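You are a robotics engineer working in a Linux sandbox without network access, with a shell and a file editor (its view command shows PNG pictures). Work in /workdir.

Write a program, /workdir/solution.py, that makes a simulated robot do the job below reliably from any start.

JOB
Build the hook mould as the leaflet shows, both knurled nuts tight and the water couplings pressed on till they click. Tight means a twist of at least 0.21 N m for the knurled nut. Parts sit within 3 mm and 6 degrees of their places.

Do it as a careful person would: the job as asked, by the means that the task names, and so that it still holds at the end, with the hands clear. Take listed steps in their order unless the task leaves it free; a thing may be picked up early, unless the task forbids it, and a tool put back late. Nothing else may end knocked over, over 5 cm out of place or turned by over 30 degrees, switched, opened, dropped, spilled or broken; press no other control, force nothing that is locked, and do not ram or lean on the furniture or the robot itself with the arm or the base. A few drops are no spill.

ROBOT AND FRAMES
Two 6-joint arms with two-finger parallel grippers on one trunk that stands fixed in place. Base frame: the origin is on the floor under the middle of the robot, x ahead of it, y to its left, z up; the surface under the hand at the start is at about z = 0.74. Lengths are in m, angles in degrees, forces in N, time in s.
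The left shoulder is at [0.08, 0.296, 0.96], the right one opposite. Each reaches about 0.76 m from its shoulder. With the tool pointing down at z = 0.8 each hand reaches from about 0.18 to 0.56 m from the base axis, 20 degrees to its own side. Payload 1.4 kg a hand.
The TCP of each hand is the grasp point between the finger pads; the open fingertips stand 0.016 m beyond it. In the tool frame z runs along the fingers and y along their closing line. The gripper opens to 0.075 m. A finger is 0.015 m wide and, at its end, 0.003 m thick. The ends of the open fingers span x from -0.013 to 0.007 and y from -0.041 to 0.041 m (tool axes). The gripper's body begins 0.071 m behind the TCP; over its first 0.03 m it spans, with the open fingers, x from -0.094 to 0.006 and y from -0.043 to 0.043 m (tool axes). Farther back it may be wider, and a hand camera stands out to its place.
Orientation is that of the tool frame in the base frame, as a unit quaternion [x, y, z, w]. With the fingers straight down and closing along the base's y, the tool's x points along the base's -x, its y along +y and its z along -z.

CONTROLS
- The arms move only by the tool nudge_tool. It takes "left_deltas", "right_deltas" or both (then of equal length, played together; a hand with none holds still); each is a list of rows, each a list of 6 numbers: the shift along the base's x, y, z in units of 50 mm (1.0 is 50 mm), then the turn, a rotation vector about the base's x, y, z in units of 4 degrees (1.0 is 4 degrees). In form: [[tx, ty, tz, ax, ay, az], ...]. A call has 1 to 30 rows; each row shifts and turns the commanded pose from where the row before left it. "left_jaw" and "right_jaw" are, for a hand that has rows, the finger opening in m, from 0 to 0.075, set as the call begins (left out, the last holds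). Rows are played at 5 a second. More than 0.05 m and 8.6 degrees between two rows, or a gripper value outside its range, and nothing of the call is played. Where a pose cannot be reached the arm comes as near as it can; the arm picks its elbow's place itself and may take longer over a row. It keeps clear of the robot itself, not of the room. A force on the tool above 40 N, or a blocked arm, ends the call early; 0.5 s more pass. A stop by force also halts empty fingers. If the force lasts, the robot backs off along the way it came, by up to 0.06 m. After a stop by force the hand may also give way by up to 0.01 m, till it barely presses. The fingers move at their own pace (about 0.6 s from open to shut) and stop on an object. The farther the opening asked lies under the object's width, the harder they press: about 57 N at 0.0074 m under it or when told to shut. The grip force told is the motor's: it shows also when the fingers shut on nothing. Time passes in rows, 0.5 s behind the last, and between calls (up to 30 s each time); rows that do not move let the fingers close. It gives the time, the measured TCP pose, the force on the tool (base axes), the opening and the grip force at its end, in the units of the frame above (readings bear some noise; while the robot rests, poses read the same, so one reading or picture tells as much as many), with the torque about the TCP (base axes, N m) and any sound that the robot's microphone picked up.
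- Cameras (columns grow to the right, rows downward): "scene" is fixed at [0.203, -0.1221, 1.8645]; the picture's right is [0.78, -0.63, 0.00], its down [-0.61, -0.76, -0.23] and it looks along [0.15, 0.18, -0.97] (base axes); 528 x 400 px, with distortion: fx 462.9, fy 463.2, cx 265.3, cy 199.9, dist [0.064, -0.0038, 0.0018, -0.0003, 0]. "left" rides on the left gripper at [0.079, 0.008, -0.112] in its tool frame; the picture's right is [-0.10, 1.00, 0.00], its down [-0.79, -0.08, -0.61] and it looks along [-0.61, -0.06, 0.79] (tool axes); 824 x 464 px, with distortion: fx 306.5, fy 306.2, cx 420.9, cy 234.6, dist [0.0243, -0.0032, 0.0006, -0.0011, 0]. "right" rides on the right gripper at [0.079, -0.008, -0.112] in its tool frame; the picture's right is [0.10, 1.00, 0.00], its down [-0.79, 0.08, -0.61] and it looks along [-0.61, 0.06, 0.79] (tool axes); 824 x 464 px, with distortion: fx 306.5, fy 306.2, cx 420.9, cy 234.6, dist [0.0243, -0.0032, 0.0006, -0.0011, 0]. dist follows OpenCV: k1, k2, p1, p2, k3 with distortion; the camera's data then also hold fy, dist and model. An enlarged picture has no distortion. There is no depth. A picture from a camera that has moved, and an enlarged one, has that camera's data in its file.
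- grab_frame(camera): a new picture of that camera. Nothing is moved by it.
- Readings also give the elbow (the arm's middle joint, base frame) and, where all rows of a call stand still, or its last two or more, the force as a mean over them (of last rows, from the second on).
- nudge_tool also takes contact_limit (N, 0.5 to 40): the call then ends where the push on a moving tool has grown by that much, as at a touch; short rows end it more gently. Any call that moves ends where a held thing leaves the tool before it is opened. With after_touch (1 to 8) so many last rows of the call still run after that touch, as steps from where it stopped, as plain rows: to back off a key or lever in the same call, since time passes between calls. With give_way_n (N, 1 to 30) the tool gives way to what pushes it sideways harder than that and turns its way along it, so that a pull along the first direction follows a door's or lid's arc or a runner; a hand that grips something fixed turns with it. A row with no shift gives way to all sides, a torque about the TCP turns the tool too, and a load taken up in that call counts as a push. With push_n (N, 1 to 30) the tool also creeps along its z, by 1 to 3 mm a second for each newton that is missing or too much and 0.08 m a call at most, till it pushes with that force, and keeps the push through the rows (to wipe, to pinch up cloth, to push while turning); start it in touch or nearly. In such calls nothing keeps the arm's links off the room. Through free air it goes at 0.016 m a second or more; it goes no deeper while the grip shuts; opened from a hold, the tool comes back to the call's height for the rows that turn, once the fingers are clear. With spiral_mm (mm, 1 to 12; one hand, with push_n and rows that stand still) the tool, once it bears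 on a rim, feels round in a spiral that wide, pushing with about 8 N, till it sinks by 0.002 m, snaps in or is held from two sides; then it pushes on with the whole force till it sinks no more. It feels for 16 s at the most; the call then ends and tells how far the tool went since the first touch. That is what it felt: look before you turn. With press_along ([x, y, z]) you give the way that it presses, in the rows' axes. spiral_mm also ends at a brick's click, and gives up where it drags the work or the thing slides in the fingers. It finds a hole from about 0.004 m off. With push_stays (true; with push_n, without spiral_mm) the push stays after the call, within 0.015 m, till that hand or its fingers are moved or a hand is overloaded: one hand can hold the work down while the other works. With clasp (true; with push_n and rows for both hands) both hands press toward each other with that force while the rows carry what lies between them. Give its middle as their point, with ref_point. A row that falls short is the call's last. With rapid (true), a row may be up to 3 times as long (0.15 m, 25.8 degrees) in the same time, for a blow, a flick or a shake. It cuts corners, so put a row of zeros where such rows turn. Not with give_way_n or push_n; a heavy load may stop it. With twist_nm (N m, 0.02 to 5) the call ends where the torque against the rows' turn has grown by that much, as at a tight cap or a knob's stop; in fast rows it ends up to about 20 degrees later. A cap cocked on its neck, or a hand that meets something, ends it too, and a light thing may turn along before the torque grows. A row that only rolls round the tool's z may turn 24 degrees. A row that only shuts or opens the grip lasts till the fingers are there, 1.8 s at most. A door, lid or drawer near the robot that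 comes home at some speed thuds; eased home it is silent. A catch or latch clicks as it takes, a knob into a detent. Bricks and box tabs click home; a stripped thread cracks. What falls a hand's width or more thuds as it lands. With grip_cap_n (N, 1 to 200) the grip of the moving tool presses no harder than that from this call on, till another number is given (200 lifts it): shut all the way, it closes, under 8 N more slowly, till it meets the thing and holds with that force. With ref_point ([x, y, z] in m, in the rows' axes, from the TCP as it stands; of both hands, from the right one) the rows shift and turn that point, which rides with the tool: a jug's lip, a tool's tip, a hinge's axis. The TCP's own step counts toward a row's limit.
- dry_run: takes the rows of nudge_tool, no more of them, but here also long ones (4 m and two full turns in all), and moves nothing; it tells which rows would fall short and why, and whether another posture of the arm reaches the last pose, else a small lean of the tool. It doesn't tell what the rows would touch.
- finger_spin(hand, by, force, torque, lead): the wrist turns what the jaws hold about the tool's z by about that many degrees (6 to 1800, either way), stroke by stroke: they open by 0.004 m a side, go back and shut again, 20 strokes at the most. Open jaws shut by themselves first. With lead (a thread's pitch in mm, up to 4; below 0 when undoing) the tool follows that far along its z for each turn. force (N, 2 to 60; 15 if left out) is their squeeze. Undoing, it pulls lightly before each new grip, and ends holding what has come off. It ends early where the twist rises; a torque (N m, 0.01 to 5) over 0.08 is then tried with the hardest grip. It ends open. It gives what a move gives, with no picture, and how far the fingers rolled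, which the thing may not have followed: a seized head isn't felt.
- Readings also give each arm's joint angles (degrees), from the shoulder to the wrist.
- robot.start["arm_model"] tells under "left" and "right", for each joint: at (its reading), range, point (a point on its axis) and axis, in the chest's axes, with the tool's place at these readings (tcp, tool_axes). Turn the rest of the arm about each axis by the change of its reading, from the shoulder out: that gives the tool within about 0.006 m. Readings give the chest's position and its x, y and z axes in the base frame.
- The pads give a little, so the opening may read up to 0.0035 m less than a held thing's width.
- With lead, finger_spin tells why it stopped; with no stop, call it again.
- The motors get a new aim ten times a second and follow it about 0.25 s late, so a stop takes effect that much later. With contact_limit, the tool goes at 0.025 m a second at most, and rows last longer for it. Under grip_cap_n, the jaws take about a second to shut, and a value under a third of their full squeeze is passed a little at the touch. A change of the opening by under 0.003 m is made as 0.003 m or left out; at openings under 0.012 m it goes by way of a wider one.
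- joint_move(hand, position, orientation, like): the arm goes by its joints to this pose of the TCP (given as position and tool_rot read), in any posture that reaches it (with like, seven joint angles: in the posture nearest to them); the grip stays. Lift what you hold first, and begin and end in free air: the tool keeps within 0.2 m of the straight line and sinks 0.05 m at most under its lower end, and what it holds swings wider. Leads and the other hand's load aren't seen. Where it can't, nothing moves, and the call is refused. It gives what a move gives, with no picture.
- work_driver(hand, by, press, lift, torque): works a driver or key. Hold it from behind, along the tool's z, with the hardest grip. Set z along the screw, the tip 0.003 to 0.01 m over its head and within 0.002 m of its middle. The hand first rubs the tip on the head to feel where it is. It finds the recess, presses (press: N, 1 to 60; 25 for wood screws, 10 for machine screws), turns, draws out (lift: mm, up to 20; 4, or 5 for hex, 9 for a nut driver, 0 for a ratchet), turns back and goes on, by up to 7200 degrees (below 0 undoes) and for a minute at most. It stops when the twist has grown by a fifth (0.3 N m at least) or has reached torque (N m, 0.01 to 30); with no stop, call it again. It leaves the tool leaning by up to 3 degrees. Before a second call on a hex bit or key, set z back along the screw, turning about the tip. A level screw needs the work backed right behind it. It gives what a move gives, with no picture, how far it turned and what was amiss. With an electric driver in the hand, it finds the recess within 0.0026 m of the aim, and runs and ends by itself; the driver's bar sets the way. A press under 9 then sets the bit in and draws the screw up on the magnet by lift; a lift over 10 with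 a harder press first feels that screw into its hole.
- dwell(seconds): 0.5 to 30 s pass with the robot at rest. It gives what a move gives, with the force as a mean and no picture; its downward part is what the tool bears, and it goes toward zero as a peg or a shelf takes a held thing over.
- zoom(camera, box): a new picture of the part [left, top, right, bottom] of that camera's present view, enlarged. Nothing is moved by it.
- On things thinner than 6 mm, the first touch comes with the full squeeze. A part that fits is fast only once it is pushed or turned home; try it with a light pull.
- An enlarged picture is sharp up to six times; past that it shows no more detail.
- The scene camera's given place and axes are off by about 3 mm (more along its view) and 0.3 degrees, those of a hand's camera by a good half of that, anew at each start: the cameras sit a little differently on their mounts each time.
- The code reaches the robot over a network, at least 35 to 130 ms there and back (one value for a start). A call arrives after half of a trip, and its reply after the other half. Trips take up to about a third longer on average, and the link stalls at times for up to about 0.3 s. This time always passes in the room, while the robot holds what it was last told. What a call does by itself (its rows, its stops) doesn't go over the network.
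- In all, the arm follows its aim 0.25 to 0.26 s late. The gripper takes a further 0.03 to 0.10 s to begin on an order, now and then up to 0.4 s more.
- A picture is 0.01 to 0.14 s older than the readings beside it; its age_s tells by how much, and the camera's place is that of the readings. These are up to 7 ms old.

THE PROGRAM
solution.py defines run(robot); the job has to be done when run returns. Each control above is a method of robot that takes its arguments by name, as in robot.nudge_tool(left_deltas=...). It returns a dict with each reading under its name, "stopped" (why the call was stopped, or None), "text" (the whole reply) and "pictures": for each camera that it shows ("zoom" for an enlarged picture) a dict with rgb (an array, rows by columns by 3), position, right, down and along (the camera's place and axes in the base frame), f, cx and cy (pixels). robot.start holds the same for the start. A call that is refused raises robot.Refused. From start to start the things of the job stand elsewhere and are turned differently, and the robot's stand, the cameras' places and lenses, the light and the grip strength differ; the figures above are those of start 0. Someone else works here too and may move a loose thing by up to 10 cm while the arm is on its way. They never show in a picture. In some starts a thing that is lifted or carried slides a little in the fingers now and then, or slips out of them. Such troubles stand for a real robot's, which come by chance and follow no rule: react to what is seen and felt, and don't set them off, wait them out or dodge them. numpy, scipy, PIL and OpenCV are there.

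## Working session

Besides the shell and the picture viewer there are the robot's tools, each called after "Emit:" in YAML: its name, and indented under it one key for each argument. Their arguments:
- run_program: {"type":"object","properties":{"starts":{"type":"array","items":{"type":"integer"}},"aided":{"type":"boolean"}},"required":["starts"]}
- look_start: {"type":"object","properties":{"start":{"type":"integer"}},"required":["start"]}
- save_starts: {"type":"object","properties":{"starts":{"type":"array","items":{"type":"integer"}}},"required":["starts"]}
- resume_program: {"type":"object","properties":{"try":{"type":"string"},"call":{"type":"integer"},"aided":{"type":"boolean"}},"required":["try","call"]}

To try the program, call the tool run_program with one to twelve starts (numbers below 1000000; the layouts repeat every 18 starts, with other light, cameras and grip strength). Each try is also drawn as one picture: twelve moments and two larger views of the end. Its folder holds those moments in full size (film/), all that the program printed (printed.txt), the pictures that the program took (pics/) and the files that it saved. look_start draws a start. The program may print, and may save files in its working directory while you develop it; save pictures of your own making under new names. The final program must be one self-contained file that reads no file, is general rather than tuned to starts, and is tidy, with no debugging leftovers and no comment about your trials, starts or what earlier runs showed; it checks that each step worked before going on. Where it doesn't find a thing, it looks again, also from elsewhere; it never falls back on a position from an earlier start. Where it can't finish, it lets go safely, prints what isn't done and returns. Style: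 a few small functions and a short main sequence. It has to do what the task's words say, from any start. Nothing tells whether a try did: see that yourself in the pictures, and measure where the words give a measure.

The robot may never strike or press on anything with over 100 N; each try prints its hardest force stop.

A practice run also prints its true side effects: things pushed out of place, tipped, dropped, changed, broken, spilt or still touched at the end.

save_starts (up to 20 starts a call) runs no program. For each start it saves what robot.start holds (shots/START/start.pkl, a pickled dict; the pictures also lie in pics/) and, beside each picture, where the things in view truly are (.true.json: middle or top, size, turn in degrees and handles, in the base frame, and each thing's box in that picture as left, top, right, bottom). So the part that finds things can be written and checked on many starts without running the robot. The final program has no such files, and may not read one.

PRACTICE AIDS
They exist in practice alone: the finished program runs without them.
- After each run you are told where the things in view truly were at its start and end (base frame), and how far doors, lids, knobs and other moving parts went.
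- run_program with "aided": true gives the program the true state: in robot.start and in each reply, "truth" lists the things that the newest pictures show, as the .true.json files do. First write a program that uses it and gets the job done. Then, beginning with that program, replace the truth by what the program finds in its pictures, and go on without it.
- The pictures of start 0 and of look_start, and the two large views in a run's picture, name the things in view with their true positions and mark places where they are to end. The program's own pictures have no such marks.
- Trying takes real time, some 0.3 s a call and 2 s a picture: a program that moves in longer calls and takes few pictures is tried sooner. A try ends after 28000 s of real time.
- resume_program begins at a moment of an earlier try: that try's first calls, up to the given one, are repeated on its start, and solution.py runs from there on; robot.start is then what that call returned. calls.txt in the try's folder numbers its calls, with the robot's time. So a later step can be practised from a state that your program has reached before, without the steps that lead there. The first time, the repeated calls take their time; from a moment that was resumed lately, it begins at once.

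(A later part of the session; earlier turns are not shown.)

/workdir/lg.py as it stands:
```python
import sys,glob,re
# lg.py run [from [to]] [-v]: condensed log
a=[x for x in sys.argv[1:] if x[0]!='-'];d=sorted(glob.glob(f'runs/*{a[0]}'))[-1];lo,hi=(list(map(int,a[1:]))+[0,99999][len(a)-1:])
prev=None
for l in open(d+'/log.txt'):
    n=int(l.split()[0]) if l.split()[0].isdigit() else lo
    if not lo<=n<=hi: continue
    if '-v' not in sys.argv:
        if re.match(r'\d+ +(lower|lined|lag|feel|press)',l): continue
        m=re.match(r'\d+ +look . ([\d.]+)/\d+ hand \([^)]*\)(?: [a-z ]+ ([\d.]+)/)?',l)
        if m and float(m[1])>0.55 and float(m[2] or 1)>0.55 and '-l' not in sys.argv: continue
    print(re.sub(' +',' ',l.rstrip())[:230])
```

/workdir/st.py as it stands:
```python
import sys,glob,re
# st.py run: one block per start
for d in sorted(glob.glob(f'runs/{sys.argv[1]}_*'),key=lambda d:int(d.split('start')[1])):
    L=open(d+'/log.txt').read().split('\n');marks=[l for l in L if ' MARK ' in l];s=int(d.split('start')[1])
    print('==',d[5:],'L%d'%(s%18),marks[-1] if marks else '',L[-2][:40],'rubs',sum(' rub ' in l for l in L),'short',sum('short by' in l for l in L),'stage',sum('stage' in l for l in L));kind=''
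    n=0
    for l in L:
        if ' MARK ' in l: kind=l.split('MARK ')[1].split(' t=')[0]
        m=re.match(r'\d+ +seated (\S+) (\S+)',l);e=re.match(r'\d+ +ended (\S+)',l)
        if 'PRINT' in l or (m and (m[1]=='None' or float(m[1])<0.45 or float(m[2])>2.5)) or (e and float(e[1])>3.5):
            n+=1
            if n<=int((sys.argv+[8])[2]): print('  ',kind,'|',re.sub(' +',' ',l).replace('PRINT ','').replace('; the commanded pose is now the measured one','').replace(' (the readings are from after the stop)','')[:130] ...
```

```bash
cd /workdir; python lg.py 040_start198 -v | cut -c1-150 | tail -32
```

```text
32 look l 0.73/479 hand (0.1 0.3 0.3 -0.0 0.1 -0.0) spacer 0.79/131 true(1.3 1.2 0.0 0.1 0.0)
38 look l 0.72/499 hand (-0.4 -0.5 0.2 0.0 0.0 0.0) spacer 0.81/138 true(1.5 0.8 0.0 -0.1 0.0) insert:0.37
40 ! nudge_tool stopped in row 1 (left hand): the held thing left the tool; the commanded pose is now the measured one
40 PRINT stopped in row 1 (left hand): the held thing left the tool; the commanded pose is now the measured one
43 MARK spacer t=70 cpu=12
43 PLAN left spacer (545.2 290.4) cost 0.97 w 30 tilt 20 to (420.1 -6.6) tilt 20
45 look l 0.62/764 hand (-1.0 -1.7 -0.8 0.4 -0.2 -0.1) spacer 0.81/112 true(0.4 -2.1 0.0 -0.6 0.0)
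47 look l 0.70/747 hand (-0.5 -0.7 -0.7 0.2 -0.0 0.0) spacer 0.79/115 true(0.6 -2.4 0.0 -0.7 0.0)
54 look l 0.70/635 hand (-0.1 -0.0 0.3 0.0 -0.0 0.0) spacer 0.77/117 true(0.2 -2.1 0.0 -0.5 0.0)
58 feel 0.77 [np.float64(0.79)] (-0.3 -0.1 0.1 0.0 -0.4 -0.2)
58 look l 0.77/916 hand (0.3 0.3 2.0 0.0 -0.0 0.2) spacer 0.79/112 true(-1.0 0.5 -0.7 -0.3 0.1)
61 feel 0.79 [np.float64(0.79)] (-0.1 -0.0 0.1 0.0 -0.1 -0.1)
61 look l 0.78/933 hand (0.3 0.1 -0.5 -0.0 -0.1 0.0) spacer 0.79/112 true(-0.5 -0.2 -0.4 0.2 -0.2)
61 lined 92.50 (1.1 94.4)
64 feel 0.79 [np.float64(0.78)] (-0.0 -0.0 0.0 0.0 -0.1 -0.1)
64 look l 0.77/955 hand (0.9 -0.7 -0.4 0.1 -0.1 0.3) spacer 0.77/112 true(-0.2 0.0 -0.2 0.0 -0.2)
64 lined 84.50 (1.3 84.2)
67 feel 0.78 [np.float64(0.77)] (-0.0 0.0 0.1 0.0 0.0 -0.0)
67 look l 0.77/957 hand (0.1 -0.2 -0.0 0.0 -0.0 0.0) spacer 0.77/112 true(0.1 0.7 -0.1 -0.1 -0.3)
67 lined 84.50 (0.7 84.1)
68 lower 81.50 (0.5 82.3)
69 lower 78.50 (1.1 78.0)
70 lower 75.50 (0.4 76.7)
71 lower 67.50 (1.6 66.0)
72 lower 59.50 (0.9 60.9)
73 lower 51.50 (0.1 52.3)
74 lower 43.50 (0.2 42.2)
75 lower 35.50 (0.8 36.2)
76 lower 27.50 (0.3 27.0)
76 PRINT call cap
76 rss 207
76 END cpu 14.26
```

```bash
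cd /workdir; sed -i 's/^CAP=75/CAP=1750/' harness.py; rm -rf runs/039_*
```

```text
(no output)
```

Emit:
run_program:
  starts: [216,202,204,206,207,209,210,211,212,213,214,215]
  aided: true

```text
start 216: the program ran to its end; ended at 2275 s after 1457 calls; force stops 0; side effects: none; picture: runs/041_start216/film.png
truly, at the start (base frame, m): mould base middle [0.41, 0.09, 0.789], turned -90.0 degrees; spacer block middle [0.553, 0.272, 0.755], turned -82.0 degrees; return spring middle [0.323, 0.286, 0.75], turned 169.0 degrees; spacer block middle [0.257, -0.043, 0.755], turned -83.0 degrees; return spring middle [0.36, -0.1, 0.75], turned 154.0 degrees; ejector plate middle [0.536, 0.144, 0.767], turned 124.0 degrees; pocket plate middle [0.561, 0.487, 0.748], turned 45.0 degrees; cavity insert middle [0.255, 0.303, 0.748], turned 38.0 degrees; cavity insert middle [0.381, 0.305, 0.748], turned 118.0 degrees; cavity insert middle [0.423, -0.173, 0.748], turned -179.0 degrees; cavity insert middle [0.296, -0.221, 0.748], turned -155.0 degrees; runner bar middle [0.299, 0.178, 0.748], turned 143.0 degrees; cover plate middle [0.502, -0.187, 0.751], turned -91.0 degrees; sprue bush middle [0.239, 0.085, 0.755], turned 87.0 degrees; locating ring middle [0.375, -0.343, 0.745], turned -124.0 degrees; knurled nut middle [0.347, 0.475, 0.747], turned -21.0 degrees
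truly, at the end (base frame, m): mould base middle [0.41, 0.09, 0.789], turned -90.0 degrees; spacer block middle [0.41, -0.016, 0.771], turned -90.0 degrees; spacer block middle [0.41, 0.196, 0.771], turned -90.0 degrees; ejector plate middle [0.41, 0.09, 0.783], turned 90.0 degrees; pocket plate middle [0.41, 0.09, 0.794], turned -90.0 degrees; cover plate middle [0.41, 0.09, 0.823], turned -90.0 degrees; sprue bush middle [0.409, 0.09, 0.83], turned 158.0 degrees; locating ring middle [0.409, 0.09, 0.829], turned -31.0 degrees; knurled nut middle [0.41, 0.196, 0.831], turned 88.0 degrees; water coupling middle [0.41, 0.148, 0.84], turned -48.0 degrees; knurled nut middle [0.41, -0.016, 0.831], turned -138.0 degrees; water coupling middle [0.41, 0.032, 0.84], turned -9.0 degrees
291 the spring does not go in
1324 the coupling is not where it was
1389 the coupling is not where it was
1457 The mould is built.

start 202: the program ran to its end; ended at 1313 s after 810 calls; force stops 0; side effects: none; picture: runs/041_start202/film.png
truly, at the start (base frame, m): mould base middle [0.504, 0.11, 0.789], turned -91.0 degrees; spacer block middle [0.614, 0.179, 0.755], turned -12.0 degrees; return spring middle [0.428, 0.17, 0.75], turned -106.0 degrees; spacer block middle [0.56, -0.09, 0.755], turned -44.0 degrees; return spring middle [0.461, -0.057, 0.75], turned 102.0 degrees; ejector plate middle [0.646, 0.031, 0.767], turned 96.0 degrees; pocket plate middle [0.618, 0.498, 0.748], turned -175.0 degrees; cavity insert middle [0.361, 0.228, 0.748], turned 119.0 degrees; cavity insert middle [0.349, 0.439, 0.748], turned 90.0 degrees; cavity insert middle [0.389, -0.017, 0.748], turned -154.0 degrees; cavity insert middle [0.373, 0.158, 0.748],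 turned 2.0 degrees; runner bar middle [0.463, 0.363, 0.748], turned -56.0 degrees; cover plate middle [0.632, -0.218, 0.751], turned 162.0 degrees; sprue bush middle [0.438, -0.228, 0.755], turned -176.0 degrees; locating ring middle [0.447, -0.169, 0.745], turned -31.0 degrees; knurled nut middle [0.321, 0.058, 0.747], turned -88.0 degrees
truly, at the end (base frame, m): mould base middle [0.504, 0.109, 0.789], turned -91.0 degrees; spacer block middle [0.506, 0.215, 0.771], turned -92.0 degrees; return spring middle [0.505, 0.159, 0.776], turned -77.0 degrees; spacer block middle [0.501, 0.003, 0.771], turned -92.0 degrees; return spring middle [0.503, 0.06, 0.776], turned 38.0 degrees; ejector plate middle [0.504, 0.109, 0.783], turned 89.0 degrees; pocket plate middle [0.504, 0.109, 0.794], turned 89.0 degrees; cavity insert middle [0.506, 0.178, 0.804], turned 89.0 degrees; cavity insert middle [0.503, 0.08, 0.804], turned -91.0 degrees; cavity insert middle [0.505, 0.138, 0.804], turned 89.0 degrees; cavity insert middle [0.503, 0.04, 0.805], turned -91.0 degrees; runner bar middle [0.427, 0.421, 0.748], turned -111.0 degrees; cover plate middle [0.632, -0.218, 0.751], turned 162.0 degrees; sprue bush middle [0.438, -0.228, 0.755], turned -176.0 degrees; locating ring middle [0.447, -0.169, 0.745], turned -31.0 degrees; knurled nut middle [0.321, 0.058, 0.747], turned -88.0 degrees
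190 the spring is no longer there
195 the spring is not where it was
212 stopped in row 5 (left hand): the held thing left the tool; the commanded pose is now the measured one
291 the spring is not where it was
365 no spring was found
670 the runner bar is not where it was
689 stopped in row 1 (left hand): the held thing left the tool; the commanded pose is now the measured one
705 the fingers do not get round the runner bar
710 the runner bar is not where it was
715 the runner bar is not where it was
746 the runner bar is not where it was
762 stopped in row 1 (left hand): the held thing left the tool; the commanded pose is now the measured one
810 Not done: the runner bar, the cover plate, the nut, the bush, the ring, the coupling

start 204: the program ran to its end; ended at 656 s after 352 calls; force stops 0; side effects: none; picture: runs/041_start204/film.png
truly, at the start (base frame, m): mould base middle [0.475, 0.045, 0.789], turned -96.0 degrees; spacer block middle [0.344, 0.226, 0.755], turned -13.0 degrees; return spring middle [0.391, 0.177, 0.75], turned 94.0 degrees; spacer block middle [0.573, -0.144, 0.755], turned 163.0 degrees; return spring middle [0.387, -0.101, 0.75], turned -176.0 degrees; ejector plate middle [0.593, 0.008, 0.767], turned -95.0 degrees; pocket plate middle [0.606, 0.312, 0.748], turned 101.0 degrees; cavity insert middle [0.282, 0.36, 0.748], turned -115.0 degrees; cavity insert middle [0.497, 0.401, 0.748], turned -65.0 degrees; cavity insert middle [0.33, -0.077, 0.748], turned 29.0 degrees; cavity insert middle [0.467, -0.247, 0.748], turned -34.0 degrees; runner bar middle [0.28, 0.289, 0.748], turned 10.0 degrees; cover plate middle [0.643, -0.252, 0.751], turned -16.0 degrees; sprue bush middle [0.325, -0.218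, 0.755], turned -105.0 degrees; locating ring middle [0.327, -0.312, 0.745], turned -91.0 degrees; knurled nut middle [0.483, 0.289, 0.747], turned 21.0 degrees
truly, at the end (base frame, m): mould base middle [0.475, 0.046, 0.789], turned -96.0 degrees; spacer block middle [0.486, 0.152, 0.771], turned 84.0 degrees; return spring middle [0.391, 0.177, 0.75], turned 94.0 degrees; spacer block middle [0.464, -0.06, 0.771], turned -96.0 degrees; return spring middle [0.387, -0.101, 0.75], turned -176.0 degrees; ejector plate middle [0.556, 0.028, 0.778], turned 157.0 degrees; pocket plate middle [0.606, 0.312, 0.748], turned 101.0 degrees; cavity insert middle [0.282, 0.36, 0.748], turned -115.0 degrees; cavity insert middle [0.497, 0.401, 0.748], turned -65.0 degrees; cavity insert middle [0.33, -0.077, 0.748], turned 29.0 degrees; cavity insert middle [0.467, -0.247, 0.748], turned -34.0 degrees; cover plate middle [0.643, -0.252, 0.751], turned -16.0 degrees; sprue bush middle [0.325, -0.218, 0.755], turned -105.0 degrees; locating ring middle [0.327, -0.312, 0.745], turned -91.0 degrees; water coupling middle [0.306, 0.423, 0.749], turned 129.0 degrees; knurled nut middle [0.385, -0.351, 0.747], turned -174.0 degrees
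126 stopped in row 5 (left hand): the held thing left the tool; the commanded pose is now the measured one
139 the ejector plate is not where it was
262 the ejector plate does not go in
279 the ejector plate is not where it was
290 the ejector plate is not where it was
307 the ejector plate is not where it was
313 the ejector plate is not where it was
321 the ejector plate is not where it was
335 the ejector plate is not where it was
347 the ejector plate is not where it was
352 Not done: the ejector plate, the spring, the pocket plate, the insert, the runner bar, the cover plate, the nut, the bush, the ring, the coupling

start 206: the program ran to its end; ended at 1763 s after 1099 calls; force stops 0; side effects: none; picture: runs/041_start206/film.png
truly, at the start (base frame, m): mould base middle [0.429, 0.049, 0.789], turned -93.0 degrees; spacer block middle [0.313, 0.22, 0.755], turned 97.0 degrees; return spring middle [0.296, 0.121, 0.75], turned -110.0 degrees; spacer block middle [0.282, -0.392, 0.755], turned 17.0 degrees; return spring middle [0.347, -0.219, 0.75], turned 153.0 degrees; ejector plate middle [0.554, 0.055, 0.767], turned -81.0 degrees; pocket plate middle [0.539, 0.471, 0.748], turned -69.0 degrees; cavity insert middle [0.315, 0.523, 0.748], turned 78.0 degrees; cavity insert middle [0.408, 0.335, 0.748], turned -100.0 degrees; cavity insert middle [0.238, 0.06, 0.748], turned -172.0 degrees; cavity insert middle [0.384, -0.133, 0.748], turned -138.0 degrees; runner bar middle [0.259, -0.091, 0.748], turned -146.0 degrees; cover plate middle [0.51, -0.225, 0.751], turned -75.0 degrees; sprue bush middle [0.421, -0.213, 0.755], turned -82.0 degrees; locating ring middle [0.241, -0.305, 0.745], turned 71.0 degrees; knurled nut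 middle [0.504, 0.283, 0.747], turned 27.0 degrees
truly, at the end (base frame, m): mould base middle [0.429, 0.049, 0.789], turned -93.0 degrees; spacer block middle [0.434, 0.155, 0.771], turned 87.0 degrees; spacer block middle [0.424, -0.057, 0.771], turned 87.0 degrees; ejector plate middle [0.429, 0.049, 0.783], turned -93.0 degrees; pocket plate middle [0.429, 0.049, 0.794], turned 87.0 degrees; cavity insert middle [0.432, 0.118, 0.804], turned 87.0 degrees; cavity insert middle [0.43, 0.078, 0.804], turned 87.0 degrees; cavity insert middle [0.426, -0.02, 0.804], turned -93.0 degrees; cavity insert middle [0.427, 0.02, 0.804], turned -92.0 degrees; runner bar middle [0.429, 0.049, 0.804], turned -93.0 degrees; cover plate middle [0.429, 0.049, 0.823], turned 87.0 degrees; sprue bush middle [0.429, 0.049, 0.827], turned -159.0 degrees; locating ring middle [0.429, 0.049, 0.829], turned -141.0 degrees; knurled nut middle [0.434, 0.155, 0.831], turned -150.0 degrees; water coupling middle [0.426, -0.009, 0.84], turned 67.0 degrees; knurled nut middle [0.424, -0.057, 0.831], turned -72.0 degrees
418 stopped in row 1 (left hand): the held thing left the tool; the commanded pose is now the measured one
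948 stopped in row 3 (left hand): the arm was blocked; the commanded pose is now the measured one
956 the fingers do not get round the coupling
990 the fingers do not get round the coupling
1003 the fingers do not get round the coupling
1008 the coupling is not where it was
1099 The mould is built.

start 207: the program ran to its end; ended at 2240 s after 902 calls; force stops 0; side effects: none; picture: runs/041_start207/film.png
truly, at the start (base frame, m): mould base middle [0.442, -0.017, 0.789], turned 93.0 degrees; spacer block middle [0.327, 0.164, 0.755], turned 51.0 degrees; return spring middle [0.601, 0.009, 0.75], turned 42.0 degrees; spacer block middle [0.255, -0.355, 0.755], turned -64.0 degrees; return spring middle [0.359, -0.133, 0.75], turned 180.0 degrees; ejector plate middle [0.53, -0.01, 0.767], turned -89.0 degrees; pocket plate middle [0.594, 0.246, 0.748], turned -1.0 degrees; cavity insert middle [0.242, 0.285, 0.748], turned -167.0 degrees; cavity insert middle [0.572, 0.134, 0.748], turned 18.0 degrees; cavity insert middle [0.329, -0.277, 0.748], turned 151.0 degrees; cavity insert middle [0.588, -0.154, 0.748], turned -170.0 degrees; runner bar middle [0.304, 0.273, 0.748], turned -167.0 degrees; cover plate middle [0.513, -0.341, 0.751], turned -106.0 degrees; sprue bush middle [0.228, 0.133, 0.755], turned -2.0 degrees; locating ring middle [0.333, -0.459, 0.745], turned 173.0 degrees; knurled nut middle [0.425, 0.167, 0.747], turned -120.0 degrees
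truly, at the end (base frame, m): mould base middle [0.442, -0.017, 0.789], turned 93.0 degrees; spacer block middle [0.437, 0.089, 0.771], turned 92.0 degrees; return spring middle [0.601, 0.009, 0.75], turned 42.0 degrees; spacer block middle [0.446, -0.123, 0.771], turned 93.0 degrees; return spring middle [0.359, -0.133, 0.75], turned 180.0 degrees; ejector plate middle [0.45, -0.002, 0.783], turned 175.0 degrees; pocket plate middle [0.594, 0.246, 0.748], turned -1.0 degrees; cavity insert middle [0.242, 0.285, 0.748], turned -167.0 degrees; cavity insert middle [0.572, 0.134, 0.748], turned 18.0 degrees; cavity insert middle [0.329, -0.277, 0.748], turned 151.0 degrees; cavity insert middle [0.588, -0.154, 0.748], turned -170.0 degrees; runner bar middle [0.304, 0.273, 0.748], turned -167.0 degrees; cover plate middle [0.513, -0.341, 0.751], turned -106.0 degrees; sprue bush middle [0.228, 0.133, 0.755], turned -2.0 degrees; locating ring middle [0.333, -0.459, 0.745], turned 173.0 degrees; knurled nut middle [0.425, 0.167, 0.747], turned -120.0 degrees
82 stopped in row 7 (right hand): the held thing left the tool; the commanded pose is now the measured one
197 stopped in row 5 (left hand): the held thing left the tool; the commanded pose is now the measured one
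278 no ejector plate was found
354 no ejector plate was found
434 no ejector plate was found
512 no ejector plate was found
592 no ejector plate was found
668 no ejector plate was found
746 no ejector plate was found
824 no ejector plate was found
900 no ejector plate was found
902 Not done: the ejector plate, the spring, the pocket plate, the insert, the runner bar, the cover plate, the nut, the bush, the ring, the coupling

start 209: the program ran to its end; ended at 1952 s after 1233 calls; force stops 0; side effects: none; picture: runs/041_start209/film.png
truly, at the start (base frame, m): mould base middle [0.415, -0.082, 0.789], turned -93.0 degrees; spacer block middle [0.439, 0.319, 0.755], turned -14.0 degrees; return spring middle [0.271, -0.01, 0.75], turned 161.0 degrees; spacer block middle [0.669, -0.315, 0.755], turned 63.0 degrees; return spring middle [0.371, -0.335, 0.75], turned 155.0 degrees; ejector plate middle [0.547, -0.024, 0.767], turned -84.0 degrees; pocket plate middle [0.508, 0.283, 0.748], turned 89.0 degrees; cavity insert middle [0.33, 0.304, 0.748], turned 179.0 degrees; cavity insert middle [0.247, 0.081, 0.748], turned 165.0 degrees; cavity insert middle [0.299, -0.162, 0.748], turned 77.0 degrees; cavity insert middle [0.316, -0.231, 0.748], turned -124.0 degrees; runner bar middle [0.377, 0.101, 0.748], turned 8.0 degrees; cover plate middle [0.518, -0.299, 0.751], turned -95.0 degrees; sprue bush middle [0.237, 0.259, 0.755], turned -15.0 degrees; locating ring middle [0.304, -0.43, 0.745], turned 155.0 degrees; knurled nut middle [0.307, 0.133, 0.747], turned -72.0 degrees
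truly, at the end (base frame, m): mould base middle [0.415, -0.081, 0.789], turned -93.0 degrees; spacer block middle [0.42, 0.024, 0.771], turned -94.0 degrees; return spring middle [0.412, -0.129, 0.776], turned 178.0 degrees; spacer block middle [0.409, -0.187, 0.771], turned 87.0 degrees; return spring middle [0.418, -0.031, 0.776], turned 64.0 degrees; ejector plate middle [0.415, -0.081, 0.783], turned 87.0 degrees; pocket plate middle [0.415, -0.081, 0.794], turned -93.0 degrees; cavity insert middle [0.416, -0.052, 0.804], turned 87.0 degrees; cavity insert middle [0.411, -0.15, 0.804], turned -93.0 degrees; cavity insert middle [0.419, -0.012, 0.804], turned 87.0 degrees; cavity insert middle [0.414, -0.11, 0.804], turned -93.0 degrees; cover plate middle [0.415, -0.081, 0.823], turned -93.0 degrees; sprue bush middle [0.415, -0.081, 0.828], turned 117.0 degrees; locating ring middle [0.415, -0.081, 0.829], turned -76.0 degrees; knurled nut middle [0.421, 0.025, 0.831], turned -127.0 degrees; water coupling middle [0.412, -0.139, 0.84], turned 84.0 degrees
229 the spring is not where it was
1001 the fingers do not get round the coupling
1151 the fingers do not get round the coupling
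1233 The mould is built.

start 210: the program ran to its end; ended at 1810 s after 1193 calls; force stops 0; side effects: none; picture: runs/041_start210/film.png
truly, at the start (base frame, m): mould base middle [0.402, 0.081, 0.789], turned -90.0 degrees; spacer block middle [0.307, 0.241, 0.755], turned -37.0 degrees; return spring middle [0.395, 0.462, 0.75], turned 0.0 degrees; spacer block middle [0.27, -0.151, 0.755], turned 113.0 degrees; return spring middle [0.307, 0.102, 0.75], turned 101.0 degrees; ejector plate middle [0.554, 0.085, 0.767], turned 95.0 degrees; pocket plate middle [0.501, 0.312, 0.748], turned -90.0 degrees; cavity insert middle [0.258, -0.058, 0.748], turned -155.0 degrees; cavity insert middle [0.408, 0.41, 0.748], turned -178.0 degrees; cavity insert middle [0.382, -0.153, 0.748], turned -180.0 degrees; cavity insert middle [0.34, -0.088, 0.748], turned -101.0 degrees; runner bar middle [0.268, 0.138, 0.748], turned 92.0 degrees; cover plate middle [0.541, -0.16, 0.751], turned -85.0 degrees; sprue bush middle [0.334, -0.29, 0.755], turned 87.0 degrees; locating ring middle [0.454, -0.27, 0.745], turned 163.0 degrees; knurled nut middle [0.593, 0.326, 0.747], turned 77.0 degrees
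truly, at the end (base frame, m): mould base middle [0.402, 0.081, 0.789], turned -90.0 degrees; spacer block middle [0.402, 0.187, 0.771], turned -91.0 degrees; spacer block middle [0.402, -0.025, 0.771], turned 90.0 degrees; ejector plate middle [0.402, 0.081, 0.783], turned 90.0 degrees; pocket plate middle [0.402, 0.081, 0.794], turned 90.0 degrees; cavity insert middle [0.403, 0.109, 0.804], turned 90.0 degrees; cavity insert middle [0.403, 0.149, 0.804], turned 90.0 degrees; cover plate middle [0.402, 0.081, 0.823], turned -90.0 degrees; sprue bush middle [0.402, 0.08, 0.827], turned 171.0 degrees; locating ring middle [0.402, 0.08, 0.829], turned -106.0 degrees; knurled nut middle [0.402, 0.187, 0.831], turned 3.0 degrees; water coupling middle [0.402, 0.022, 0.84], turned 122.0 degrees; knurled nut middle [0.401, -0.025, 0.831], turned 169.0 degrees; water coupling middle [0.402, 0.139, 0.84], turned -40.0 degrees
92 stopped in row 4 (right hand): the held thing left the tool; the commanded pose is now the measured one
597 stopped in row 6 (left hand): the held thing left the tool; the commanded pose is now the measured one
637 the nut is not where it was
1193 The mould is built.

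start 211: the program ran to its end; ended at 2690 s after 1549 calls; force stops 1, the hardest at 42 N; side effects: mould coupling1 on the floor; picture: runs/041_start211/film.png
truly, at the start (base frame, m): mould base middle [0.459, 0.04, 0.789], turned -101.0 degrees; spacer block middle [0.371, 0.231, 0.755], turned 83.0 degrees; return spring middle [0.669, 0.505, 0.75], turned 133.0 degrees; spacer block middle [0.53, -0.182, 0.755], turned 49.0 degrees; return spring middle [0.668, -0.265, 0.75], turned 19.0 degrees; ejector plate middle [0.584, -0.008, 0.767], turned -86.0 degrees; pocket plate middle [0.604, 0.352, 0.748], turned -89.0 degrees; cavity insert middle [0.305, 0.071, 0.748], turned -52.0 degrees; cavity insert middle [0.495, 0.245, 0.748], turned -73.0 degrees; cavity insert middle [0.355, -0.077, 0.748], turned 8.0 degrees; cavity insert middle [0.398, -0.204, 0.748], turned -71.0 degrees; runner bar middle [0.535, 0.325, 0.748], turned 19.0 degrees; cover plate middle [0.546, -0.362, 0.751], turned 95.0 degrees; sprue bush middle [0.346, 0.133, 0.755], turned 166.0 degrees; locating ring middle [0.412, -0.35, 0.745], turned -173.0 degrees; knurled nut middle [0.335, 0.474, 0.747], turned 45.0 degrees
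truly, at the end (base frame, m): mould base middle [0.46, 0.04, 0.789], turned -101.0 degrees; spacer block middle [0.479, 0.144, 0.771], turned 80.0 degrees; spacer block middle [0.441, -0.065, 0.771], turned 80.0 degrees; return spring middle [0.452, -0.009, 0.776], turned 106.0 degrees; ejector plate middle [0.46, 0.039, 0.783], turned -101.0 degrees; pocket plate middle [0.46, 0.039, 0.794], turned -101.0 degrees; cavity insert middle [0.448, -0.029, 0.804], turned -100.0 degrees; cavity insert middle [0.455, 0.01, 0.804], turned -101.0 degrees; cover plate middle [0.46, 0.04, 0.823], turned -100.0 degrees; sprue bush middle [0.348, -0.1, 0.751], turned -152.0 degrees; locating ring middle [0.412, -0.35, 0.745], turned -173.0 degrees; knurled nut middle [0.479, 0.144, 0.831], turned -158.0 degrees; water coupling middle [0.461, 0.331, 0.749], turned 136.0 degrees; knurled nut middle [0.441, -0.065, 0.831], turned 147.0 degrees
162 the spring is not where it was
167 the spring is not where it was
245 no spring was found
292 the spring is not where it was
397 the spring is not where it was
402 the spring is not where it was
464 the spring is not where it was
546 stopped in row 6 (left hand): the held thing left the tool; the commanded pose is now the measured one
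565 stopped in row 11 (left hand): the held thing left the tool; the commanded pose is now the measured one
1318 the bush does not go in
1337 the bush is not where it was
1401 stopped in row 1 (left hand): the force on the tool passed its limit at 42 N (the readings are from after the stop); the commanded pose is now the measured one
1419 the bush is not where it was
1425 the bush is not where it was
1444 the bush is not where it was
1460 the bush is not where it was
1482 the bush is not where it was
1549 Not done: the bush, the ring, the coupling

start 212: the program ran to its end; ended at 1896 s after 1196 calls; force stops 0; side effects: none; picture: runs/041_start212/film.png
truly, at the start (base frame, m): mould base middle [0.458, 0.02, 0.789], turned 77.0 degrees; spacer block middle [0.429, 0.413, 0.755], turned 56.0 degrees; return spring middle [0.397, 0.255, 0.75], turned -129.0 degrees; spacer block middle [0.295, -0.209, 0.755], turned -46.0 degrees; return spring middle [0.286, -0.137, 0.75], turned 59.0 degrees; ejector plate middle [0.592, 0.015, 0.767], turned 86.0 degrees; pocket plate middle [0.688, 0.34, 0.748], turned -13.0 degrees; cavity insert middle [0.384, 0.331, 0.748], turned 110.0 degrees; cavity insert middle [0.486, 0.211, 0.748], turned 25.0 degrees; cavity insert middle [0.325, 0.123, 0.748], turned -64.0 degrees; cavity insert middle [0.373, -0.167, 0.748], turned 85.0 degrees; runner bar middle [0.547, -0.172, 0.748], turned -173.0 degrees; cover plate middle [0.564, -0.356, 0.751], turned -99.0 degrees; sprue bush middle [0.363, -0.244, 0.755], turned 7.0 degrees; locating ring middle [0.438, -0.248, 0.745], turned 23.0 degrees; knurled nut middle [0.486, 0.483, 0.747], turned -20.0 degrees
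truly, at the end (base frame, m): mould base middle [0.458, 0.02, 0.789], turned 77.0 degrees; spacer block middle [0.483, 0.123, 0.771], turned 76.0 degrees; spacer block middle [0.434, -0.083, 0.771], turned -103.0 degrees; ejector plate middle [0.458, 0.021, 0.783], turned 77.0 degrees; pocket plate middle [0.458, 0.02, 0.794], turned -103.0 degrees; cavity insert middle [0.465, 0.049, 0.804], turned 77.0 degrees; cavity insert middle [0.452, -0.008, 0.804], turned -104.0 degrees; cavity insert middle [0.474, 0.088, 0.804], turned 77.0 degrees; cavity insert middle [0.443, -0.047, 0.804], turned -103.0 degrees; runner bar middle [0.459, 0.02, 0.804], turned -103.0 degrees; cover plate middle [0.458, 0.021, 0.823], turned -103.0 degrees; sprue bush middle [0.458, 0.021, 0.827], turned -46.0 degrees; locating ring middle [0.459, 0.02, 0.829], turned -23.0 degrees; knurled nut middle [0.483, 0.123, 0.831], turned 111.0 degrees; water coupling middle [0.472, 0.077, 0.841], turned -58.0 degrees; knurled nut middle [0.434, -0.083, 0.831], turned -23.0 degrees
1078 the coupling is not where it was
1196 The mould is built.

start 213: the program ran to its end; ended at 3005 s after 1635 calls; force stops 0; side effects: none; picture: runs/041_start213/film.png
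truly, at the start (base frame, m): mould base middle [0.383, -0.096, 0.789], turned -90.0 degrees; spacer block middle [0.274, 0.197, 0.755], turned -118.0 degrees; return spring middle [0.295, 0.302, 0.75], turned -166.0 degrees; spacer block middle [0.454, -0.449, 0.755], turned 25.0 degrees; return spring middle [0.374, -0.313, 0.75], turned 170.0 degrees; ejector plate middle [0.565, -0.113, 0.767], turned -94.0 degrees; pocket plate middle [0.533, 0.168, 0.748], turned -91.0 degrees; cavity insert middle [0.413, 0.26, 0.748], turned 42.0 degrees; cavity insert middle [0.256, 0.066, 0.748], turned 155.0 degrees; cavity insert middle [0.282, -0.052, 0.748], turned 23.0 degrees; cavity insert middle [0.233, -0.241, 0.748], turned 7.0 degrees; runner bar middle [0.369, 0.079, 0.748], turned -6.0 degrees; cover plate middle [0.553, -0.419, 0.751], turned -96.0 degrees; sprue bush middle [0.365, -0.448, 0.755], turned 95.0 degrees; locating ring middle [0.358, -0.378, 0.745], turned 96.0 degrees; knurled nut middle [0.627, 0.148, 0.747], turned -47.0 degrees
truly, at the end (base frame, m): mould base middle [0.383, -0.097, 0.789], turned -90.0 degrees; spacer block middle [0.383, 0.009, 0.771], turned 90.0 degrees; spacer block middle [0.382, -0.203, 0.771], turned 90.0 degrees; ejector plate middle [0.383, -0.097, 0.783], turned -90.0 degrees; pocket plate middle [0.383, -0.097, 0.794], turned -90.0 degrees; cover plate middle [0.383, -0.097, 0.823], turned 90.0 degrees; sprue bush middle [0.383, -0.097, 0.828], turned 60.0 degrees; locating ring middle [0.383, -0.098, 0.829], turned 100.0 degrees; knurled nut middle [0.383, 0.009, 0.831], turned -117.0 degrees; water coupling middle [0.383, -0.039, 0.84], turned 142.0 degrees; knurled nut middle [0.382, -0.203, 0.831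], turned 37.0 degrees; water coupling middle [0.383, -0.155, 0.841], turned 88.0 degrees
222 the spring is not where it was
299 no spring was found
371 no spring was found
445 no spring was found
519 no spring was found
591 the spring is not where it was
965 the fingers do not get round the cover plate
1465 the coupling is not where it was
1493 the coupling is not where it was
1635 The mould is built.

start 214: the program ran to its end; ended at 2003 s after 828 calls; force stops 0; side effects: none; picture: runs/041_start214/film.png
truly, at the start (base frame, m): mould base middle [0.46, -0.01, 0.789], turned -90.0 degrees; spacer block middle [0.402, 0.222, 0.755], turned -98.0 degrees; return spring middle [0.502, 0.364, 0.75], turned 91.0 degrees; spacer block middle [0.281, 0.107, 0.755], turned -11.0 degrees; return spring middle [0.425, -0.351, 0.75], turned -89.0 degrees; ejector plate middle [0.584, 0.099, 0.767], turned 77.0 degrees; pocket plate middle [0.6, 0.263, 0.748], turned -175.0 degrees; cavity insert middle [0.373, 0.335, 0.748], turned -15.0 degrees; cavity insert middle [0.36, 0.05, 0.748], turned 176.0 degrees; cavity insert middle [0.372, -0.174, 0.748], turned 25.0 degrees; cavity insert middle [0.59, -0.118, 0.748], turned -114.0 degrees; runner bar middle [0.296, -0.147, 0.748], turned -109.0 degrees; cover plate middle [0.552, -0.367, 0.751], turned -91.0 degrees; sprue bush middle [0.293, 0.017, 0.755], turned -85.0 degrees; locating ring middle [0.465, -0.442, 0.745], turned 41.0 degrees; knurled nut middle [0.458, 0.422, 0.747], turned -163.0 degrees
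truly, at the end (base frame, m): mould base middle [0.46, -0.01, 0.789], turned -90.0 degrees; spacer block middle [0.46, -0.116, 0.771], turned 91.0 degrees; return spring middle [0.502, 0.364, 0.75], turned 91.0 degrees; spacer block middle [0.46, 0.095, 0.771], turned 90.0 degrees; return spring middle [0.425, -0.351, 0.75], turned -89.0 degrees; ejector plate middle [0.468, 0.002, 0.783], turned 24.0 degrees; pocket plate middle [0.6, 0.263, 0.748], turned -175.0 degrees; cavity insert middle [0.373, 0.335, 0.748], turned -15.0 degrees; cavity insert middle [0.36, 0.05, 0.748], turned 176.0 degrees; cavity insert middle [0.372, -0.174, 0.748], turned 25.0 degrees; cavity insert middle [0.59, -0.118, 0.748], turned -114.0 degrees; runner bar middle [0.296, -0.147, 0.748], turned -109.0 degrees; cover plate middle [0.552, -0.367, 0.751], turned -91.0 degrees; sprue bush middle [0.293, 0.017, 0.755], turned -85.0 degrees; locating ring middle [0.465, -0.442, 0.745], turned 41.0 degrees; knurled nut middle [0.458, 0.422, 0.747], turned -163.0 degrees
153 stopped in row 14 (left hand): the held thing left the tool; the commanded pose is now the measured one
230 no ejector plate was found
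304 no ejector plate was found
378 no ejector plate was found
454 no ejector plate was found
530 no ejector plate was found
606 no ejector plate was found
680 no ejector plate was found
754 no ejector plate was found
826 no ejector plate was found
828 Not done: the ejector plate, the spring, the pocket plate, the insert, the runner bar, the cover plate, the nut, the bush, the ring, the coupling

start 215: the program ran to its end; ended at 2094 s after 1124 calls; force stops 0; side effects: none; picture: runs/041_start215/film.png
truly, at the start (base frame, m): mould base middle [0.367, -0.079, 0.789], turned -89.0 degrees; spacer block middle [0.34, 0.193, 0.755], turned 28.0 degrees; return spring middle [0.309, 0.364, 0.75], turned -14.0 degrees; spacer block middle [0.337, -0.413, 0.755], turned 57.0 degrees; return spring middle [0.493, -0.226, 0.75], turned -97.0 degrees; ejector plate middle [0.466, -0.092, 0.767], turned -88.0 degrees; pocket plate middle [0.437, 0.195, 0.748], turned -100.0 degrees; cavity insert middle [0.528, 0.203, 0.748], turned 1.0 degrees; cavity insert middle [0.241, 0.117, 0.748], turned 86.0 degrees; cavity insert middle [0.189, -0.433, 0.748], turned 34.0 degrees; cavity insert middle [0.493, -0.271, 0.748], turned 93.0 degrees; runner bar middle [0.544, -0.141, 0.748], turned -171.0 degrees; cover plate middle [0.549, -0.359, 0.751], turned 10.0 degrees; sprue bush middle [0.263, -0.26, 0.755], turned 65.0 degrees; locating ring middle [0.215, -0.346, 0.745], turned -19.0 degrees; knurled nut middle [0.198, 0.257, 0.747], turned -110.0 degrees
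truly, at the end (base frame, m): mould base middle [0.367, -0.079, 0.789], turned -89.0 degrees; spacer block middle [0.364, 0.027, 0.771], turned 91.0 degrees; spacer block middle [0.369, -0.184, 0.771], turned 92.0 degrees; ejector plate middle [0.367, -0.079, 0.783], turned -89.0 degrees; pocket plate middle [0.367, -0.078, 0.794], turned -89.0 degrees; cover plate middle [0.367, -0.079, 0.823], turned 91.0 degrees; sprue bush middle [0.301, -0.268, 0.751], turned -180.0 degrees; locating ring middle [0.215, -0.346, 0.745], turned -19.0 degrees; knurled nut middle [0.369, -0.185, 0.831], turned -81.0 degrees; water coupling middle [0.3, 0.268, 0.749], turned 81.0 degrees
199 the spring is not where it was
426 the insert is not where it was
885 the bush is not where it was
900 the bush is not where it was
966 no bush was found
987 the bush is not where it was
1008 the bush is not where it was
1037 the bush is not where it was
1062 the bush is not where it was
1096 the bush is not where it was
1119 the bush is not where it was
1124 Not done: the bush, the ring, the coupling
```

```bash
cd /workdir; python st.py 041 7
```

```text
== 041_start202 L4 788 MARK runner bar t=1278 cpu=139 810 END cpu 142.37 rubs 31 short 0 stage 9
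   spring | 190 the spring is no longer there
   spring | 195 the spring is not where it was
   spring | 212 stopped in row 5 (left hand): the held thing left the tool
   spring | 291 the spring is not where it was
   spring | 365 no spring was found
   spring | 414 ended 8.69
   spring | 437 seated 0.73 2.53 (-0.2 -0.1 2.5 -0.0 0.0 0.0)
== 041_start204 L6 338 MARK ejector plate t=624 cpu=57 352 END cpu 60.40 rubs 28 short 0 stage 4
   ejector plate | 126 stopped in row 5 (left hand): the held thing left the tool
   ejector plate | 139 the ejector plate is not where it was
   ejector plate | 195 ended 9.04
   ejector plate | 217 ended 9.42
   ejector plate | 238 ended 9.15
   ejector plate | 261 ended 9.17
   ejector plate | 262 the ejector plate does not go in
== 041_start206 L8 1057 MARK coupling t=1679 cpu=169 1099 END cpu 173.31 rubs 7 short 0 stage 10
   runner bar | 418 stopped in row 1 (left hand): the held thing left the tool
   nut | 533 ended 6.01
   nut | 566 ended 8.42
   coupling | 948 stopped in row 3 (left hand): the arm was blocked
   coupling | 955 held up (-0.5 5.6 0.9 -2.4 0.0 0.0) (0.1 0.8 -0.7 0.1 0.1 -0.2) 8.04 13.41
   coupling | 956 the fingers do not get round the coupling
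   coupling | 989 held up (0.5 5.1 -2.7 -4.3 0.0 0.3) (-0.4 0.5 -0.5 -0.3 -0.2 0.2) 3.07 3.90
== 041_start207 L9 824 MARK ejector plate t=2028 cpu=240 902 END cpu 265.21 rubs 0 short 0 stage 2
   spacer | 82 stopped in row 7 (right hand): the held thing left the tool
   ejector plate | 197 stopped in row 5 (left hand): the held thing left the tool
   ejector plate | 278 no ejector plate was found
   ejector plate | 354 no ejector plate was found
   ejector plate | 434 no ejector plate was found
   ejector plate | 512 no ejector plate was found
   ejector plate | 592 no ejector plate was found
== 041_start209 L11 1183 MARK coupling t=1857 cpu=171 1233 END cpu 178.06 rubs 24 short 0 stage 8
   spring | 229 the spring is not where it was
   nut | 636 ended 10.23
   nut | 669 ended 8.82
   coupling | 1000 held up (-0.1 1.0 1.8 -6.6 -0.5 -0.1) (0.1 -0.7 2.1 -1.6 0.6 -0.3) 1.40 4.60
   coupling | 1001 the fingers do not get round the coupling
   coupling | 1150 held up (-0.4 2.4 1.6 -5.0 -0.0 0.3) (-0.4 0.4 0.3 -0.6 0.3 -0.3) 0.86 3.01
   coupling | 1151 the fingers do not get round the coupling
== 041_start210 L12 1157 MARK coupling t=1759 cpu=158 1193 END cpu 160.90 rubs 11 short 0 stage 6
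   spacer | 92 stopped in row 4 (right hand): the held thing left the tool
   nut | 579 ended 7.14
   nut | 597 stopped in row 6 (left hand): the held thing left the tool
   nut | 629 held up (-0.0 5.1 2.2 -2.3 -0.2 0.4) (-0.0 0.3 0.5 -0.3 -0.3 0.2) 4.17 3.53
   nut | 637 the nut is not where it was
   nut | 673 ended 9.35
   coupling | 1193 The mould is built.
== 041_start211 L13 1485 MARK bush t=2549 cpu=243 1549 END cpu 264.28 rubs 14 short 0 stage 11
   spring | 162 the spring is not where it was
   spring | 167 the spring is not where it was
   spring | 245 no spring was found
   spring | 292 the spring is not where it was
   spring | 397 the spring is not where it was
   spring | 402 the spring is not where it was
   spring | 464 the spring is not where it was
== 041_start212 L14 1125 MARK coupling t=1767 cpu=154 1196 END cpu 161.80 rubs 24 short 0 stage 5
   runner bar | 489 ended 4.56
   nut | 595 ended 10.57
   nut | 640 ended 10.42
   coupling | 1078 the coupling is not where it was
   coupling | 1166 ended 10.63
   coupling | 1191 seated 0.64 3.14 (0.5 -0.5 2.7 -1.6 1.3 0.0)
   coupling | 1196 The mould is built.
== 041_start213 L15 1596 MARK coupling t=2946 cpu=317 1635 END cpu 323.06 rubs 11 short 0 stage 11
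   spring | 222 the spring is not where it was
   spring | 299 no spring was found
   spring | 371 no spring was found
   spring | 445 no spring was found
   spring | 519 no spring was found
   spring | 591 the spring is not where it was
   runner bar | 939 ended 5.41
== 041_start214 L16 754 MARK ejector plate t=1820 cpu=183 828 END cpu 200.36 rubs 1 short 0 stage 1
   ejector plate | 153 stopped in row 14 (left hand): the held thing left the tool
   ejector plate | 230 no ejector plate was found
   ejector plate | 304 no ejector plate was found
   ejector plate | 378 no ejector plate was found
   ejector plate | 454 no ejector plate was found
   ejector plate | 530 no ejector plate was found
   ejector plate | 606 no ejector plate was found
== 041_start215 L17 1099 MARK bush t=2032 cpu=182 1124 END cpu 194.72 rubs 26 short 0 stage 8
   spring | 199 the spring is not where it was
   insert | 426 the insert is not where it was
   nut | 585 ended 7.50
   nut | 628 ended 8.73
   bush | 885 the bush is not where it was
   bush | 900 the bush is not where it was
   bush | 966 no bush was found
== 041_start216 L0 1416 MARK coupling t=2197 cpu=167 1457 END cpu 170.02 rubs 39 short 0 stage 6
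   spring | 193 ended 4.12
   spring | 230 ended 5.16
   spring | 257 ended 3.93
   spring | 290 ended 9.68
   spring | 291 the spring does not go in
   nut | 791 ended 8.99
   nut | 830 ended 8.25
```

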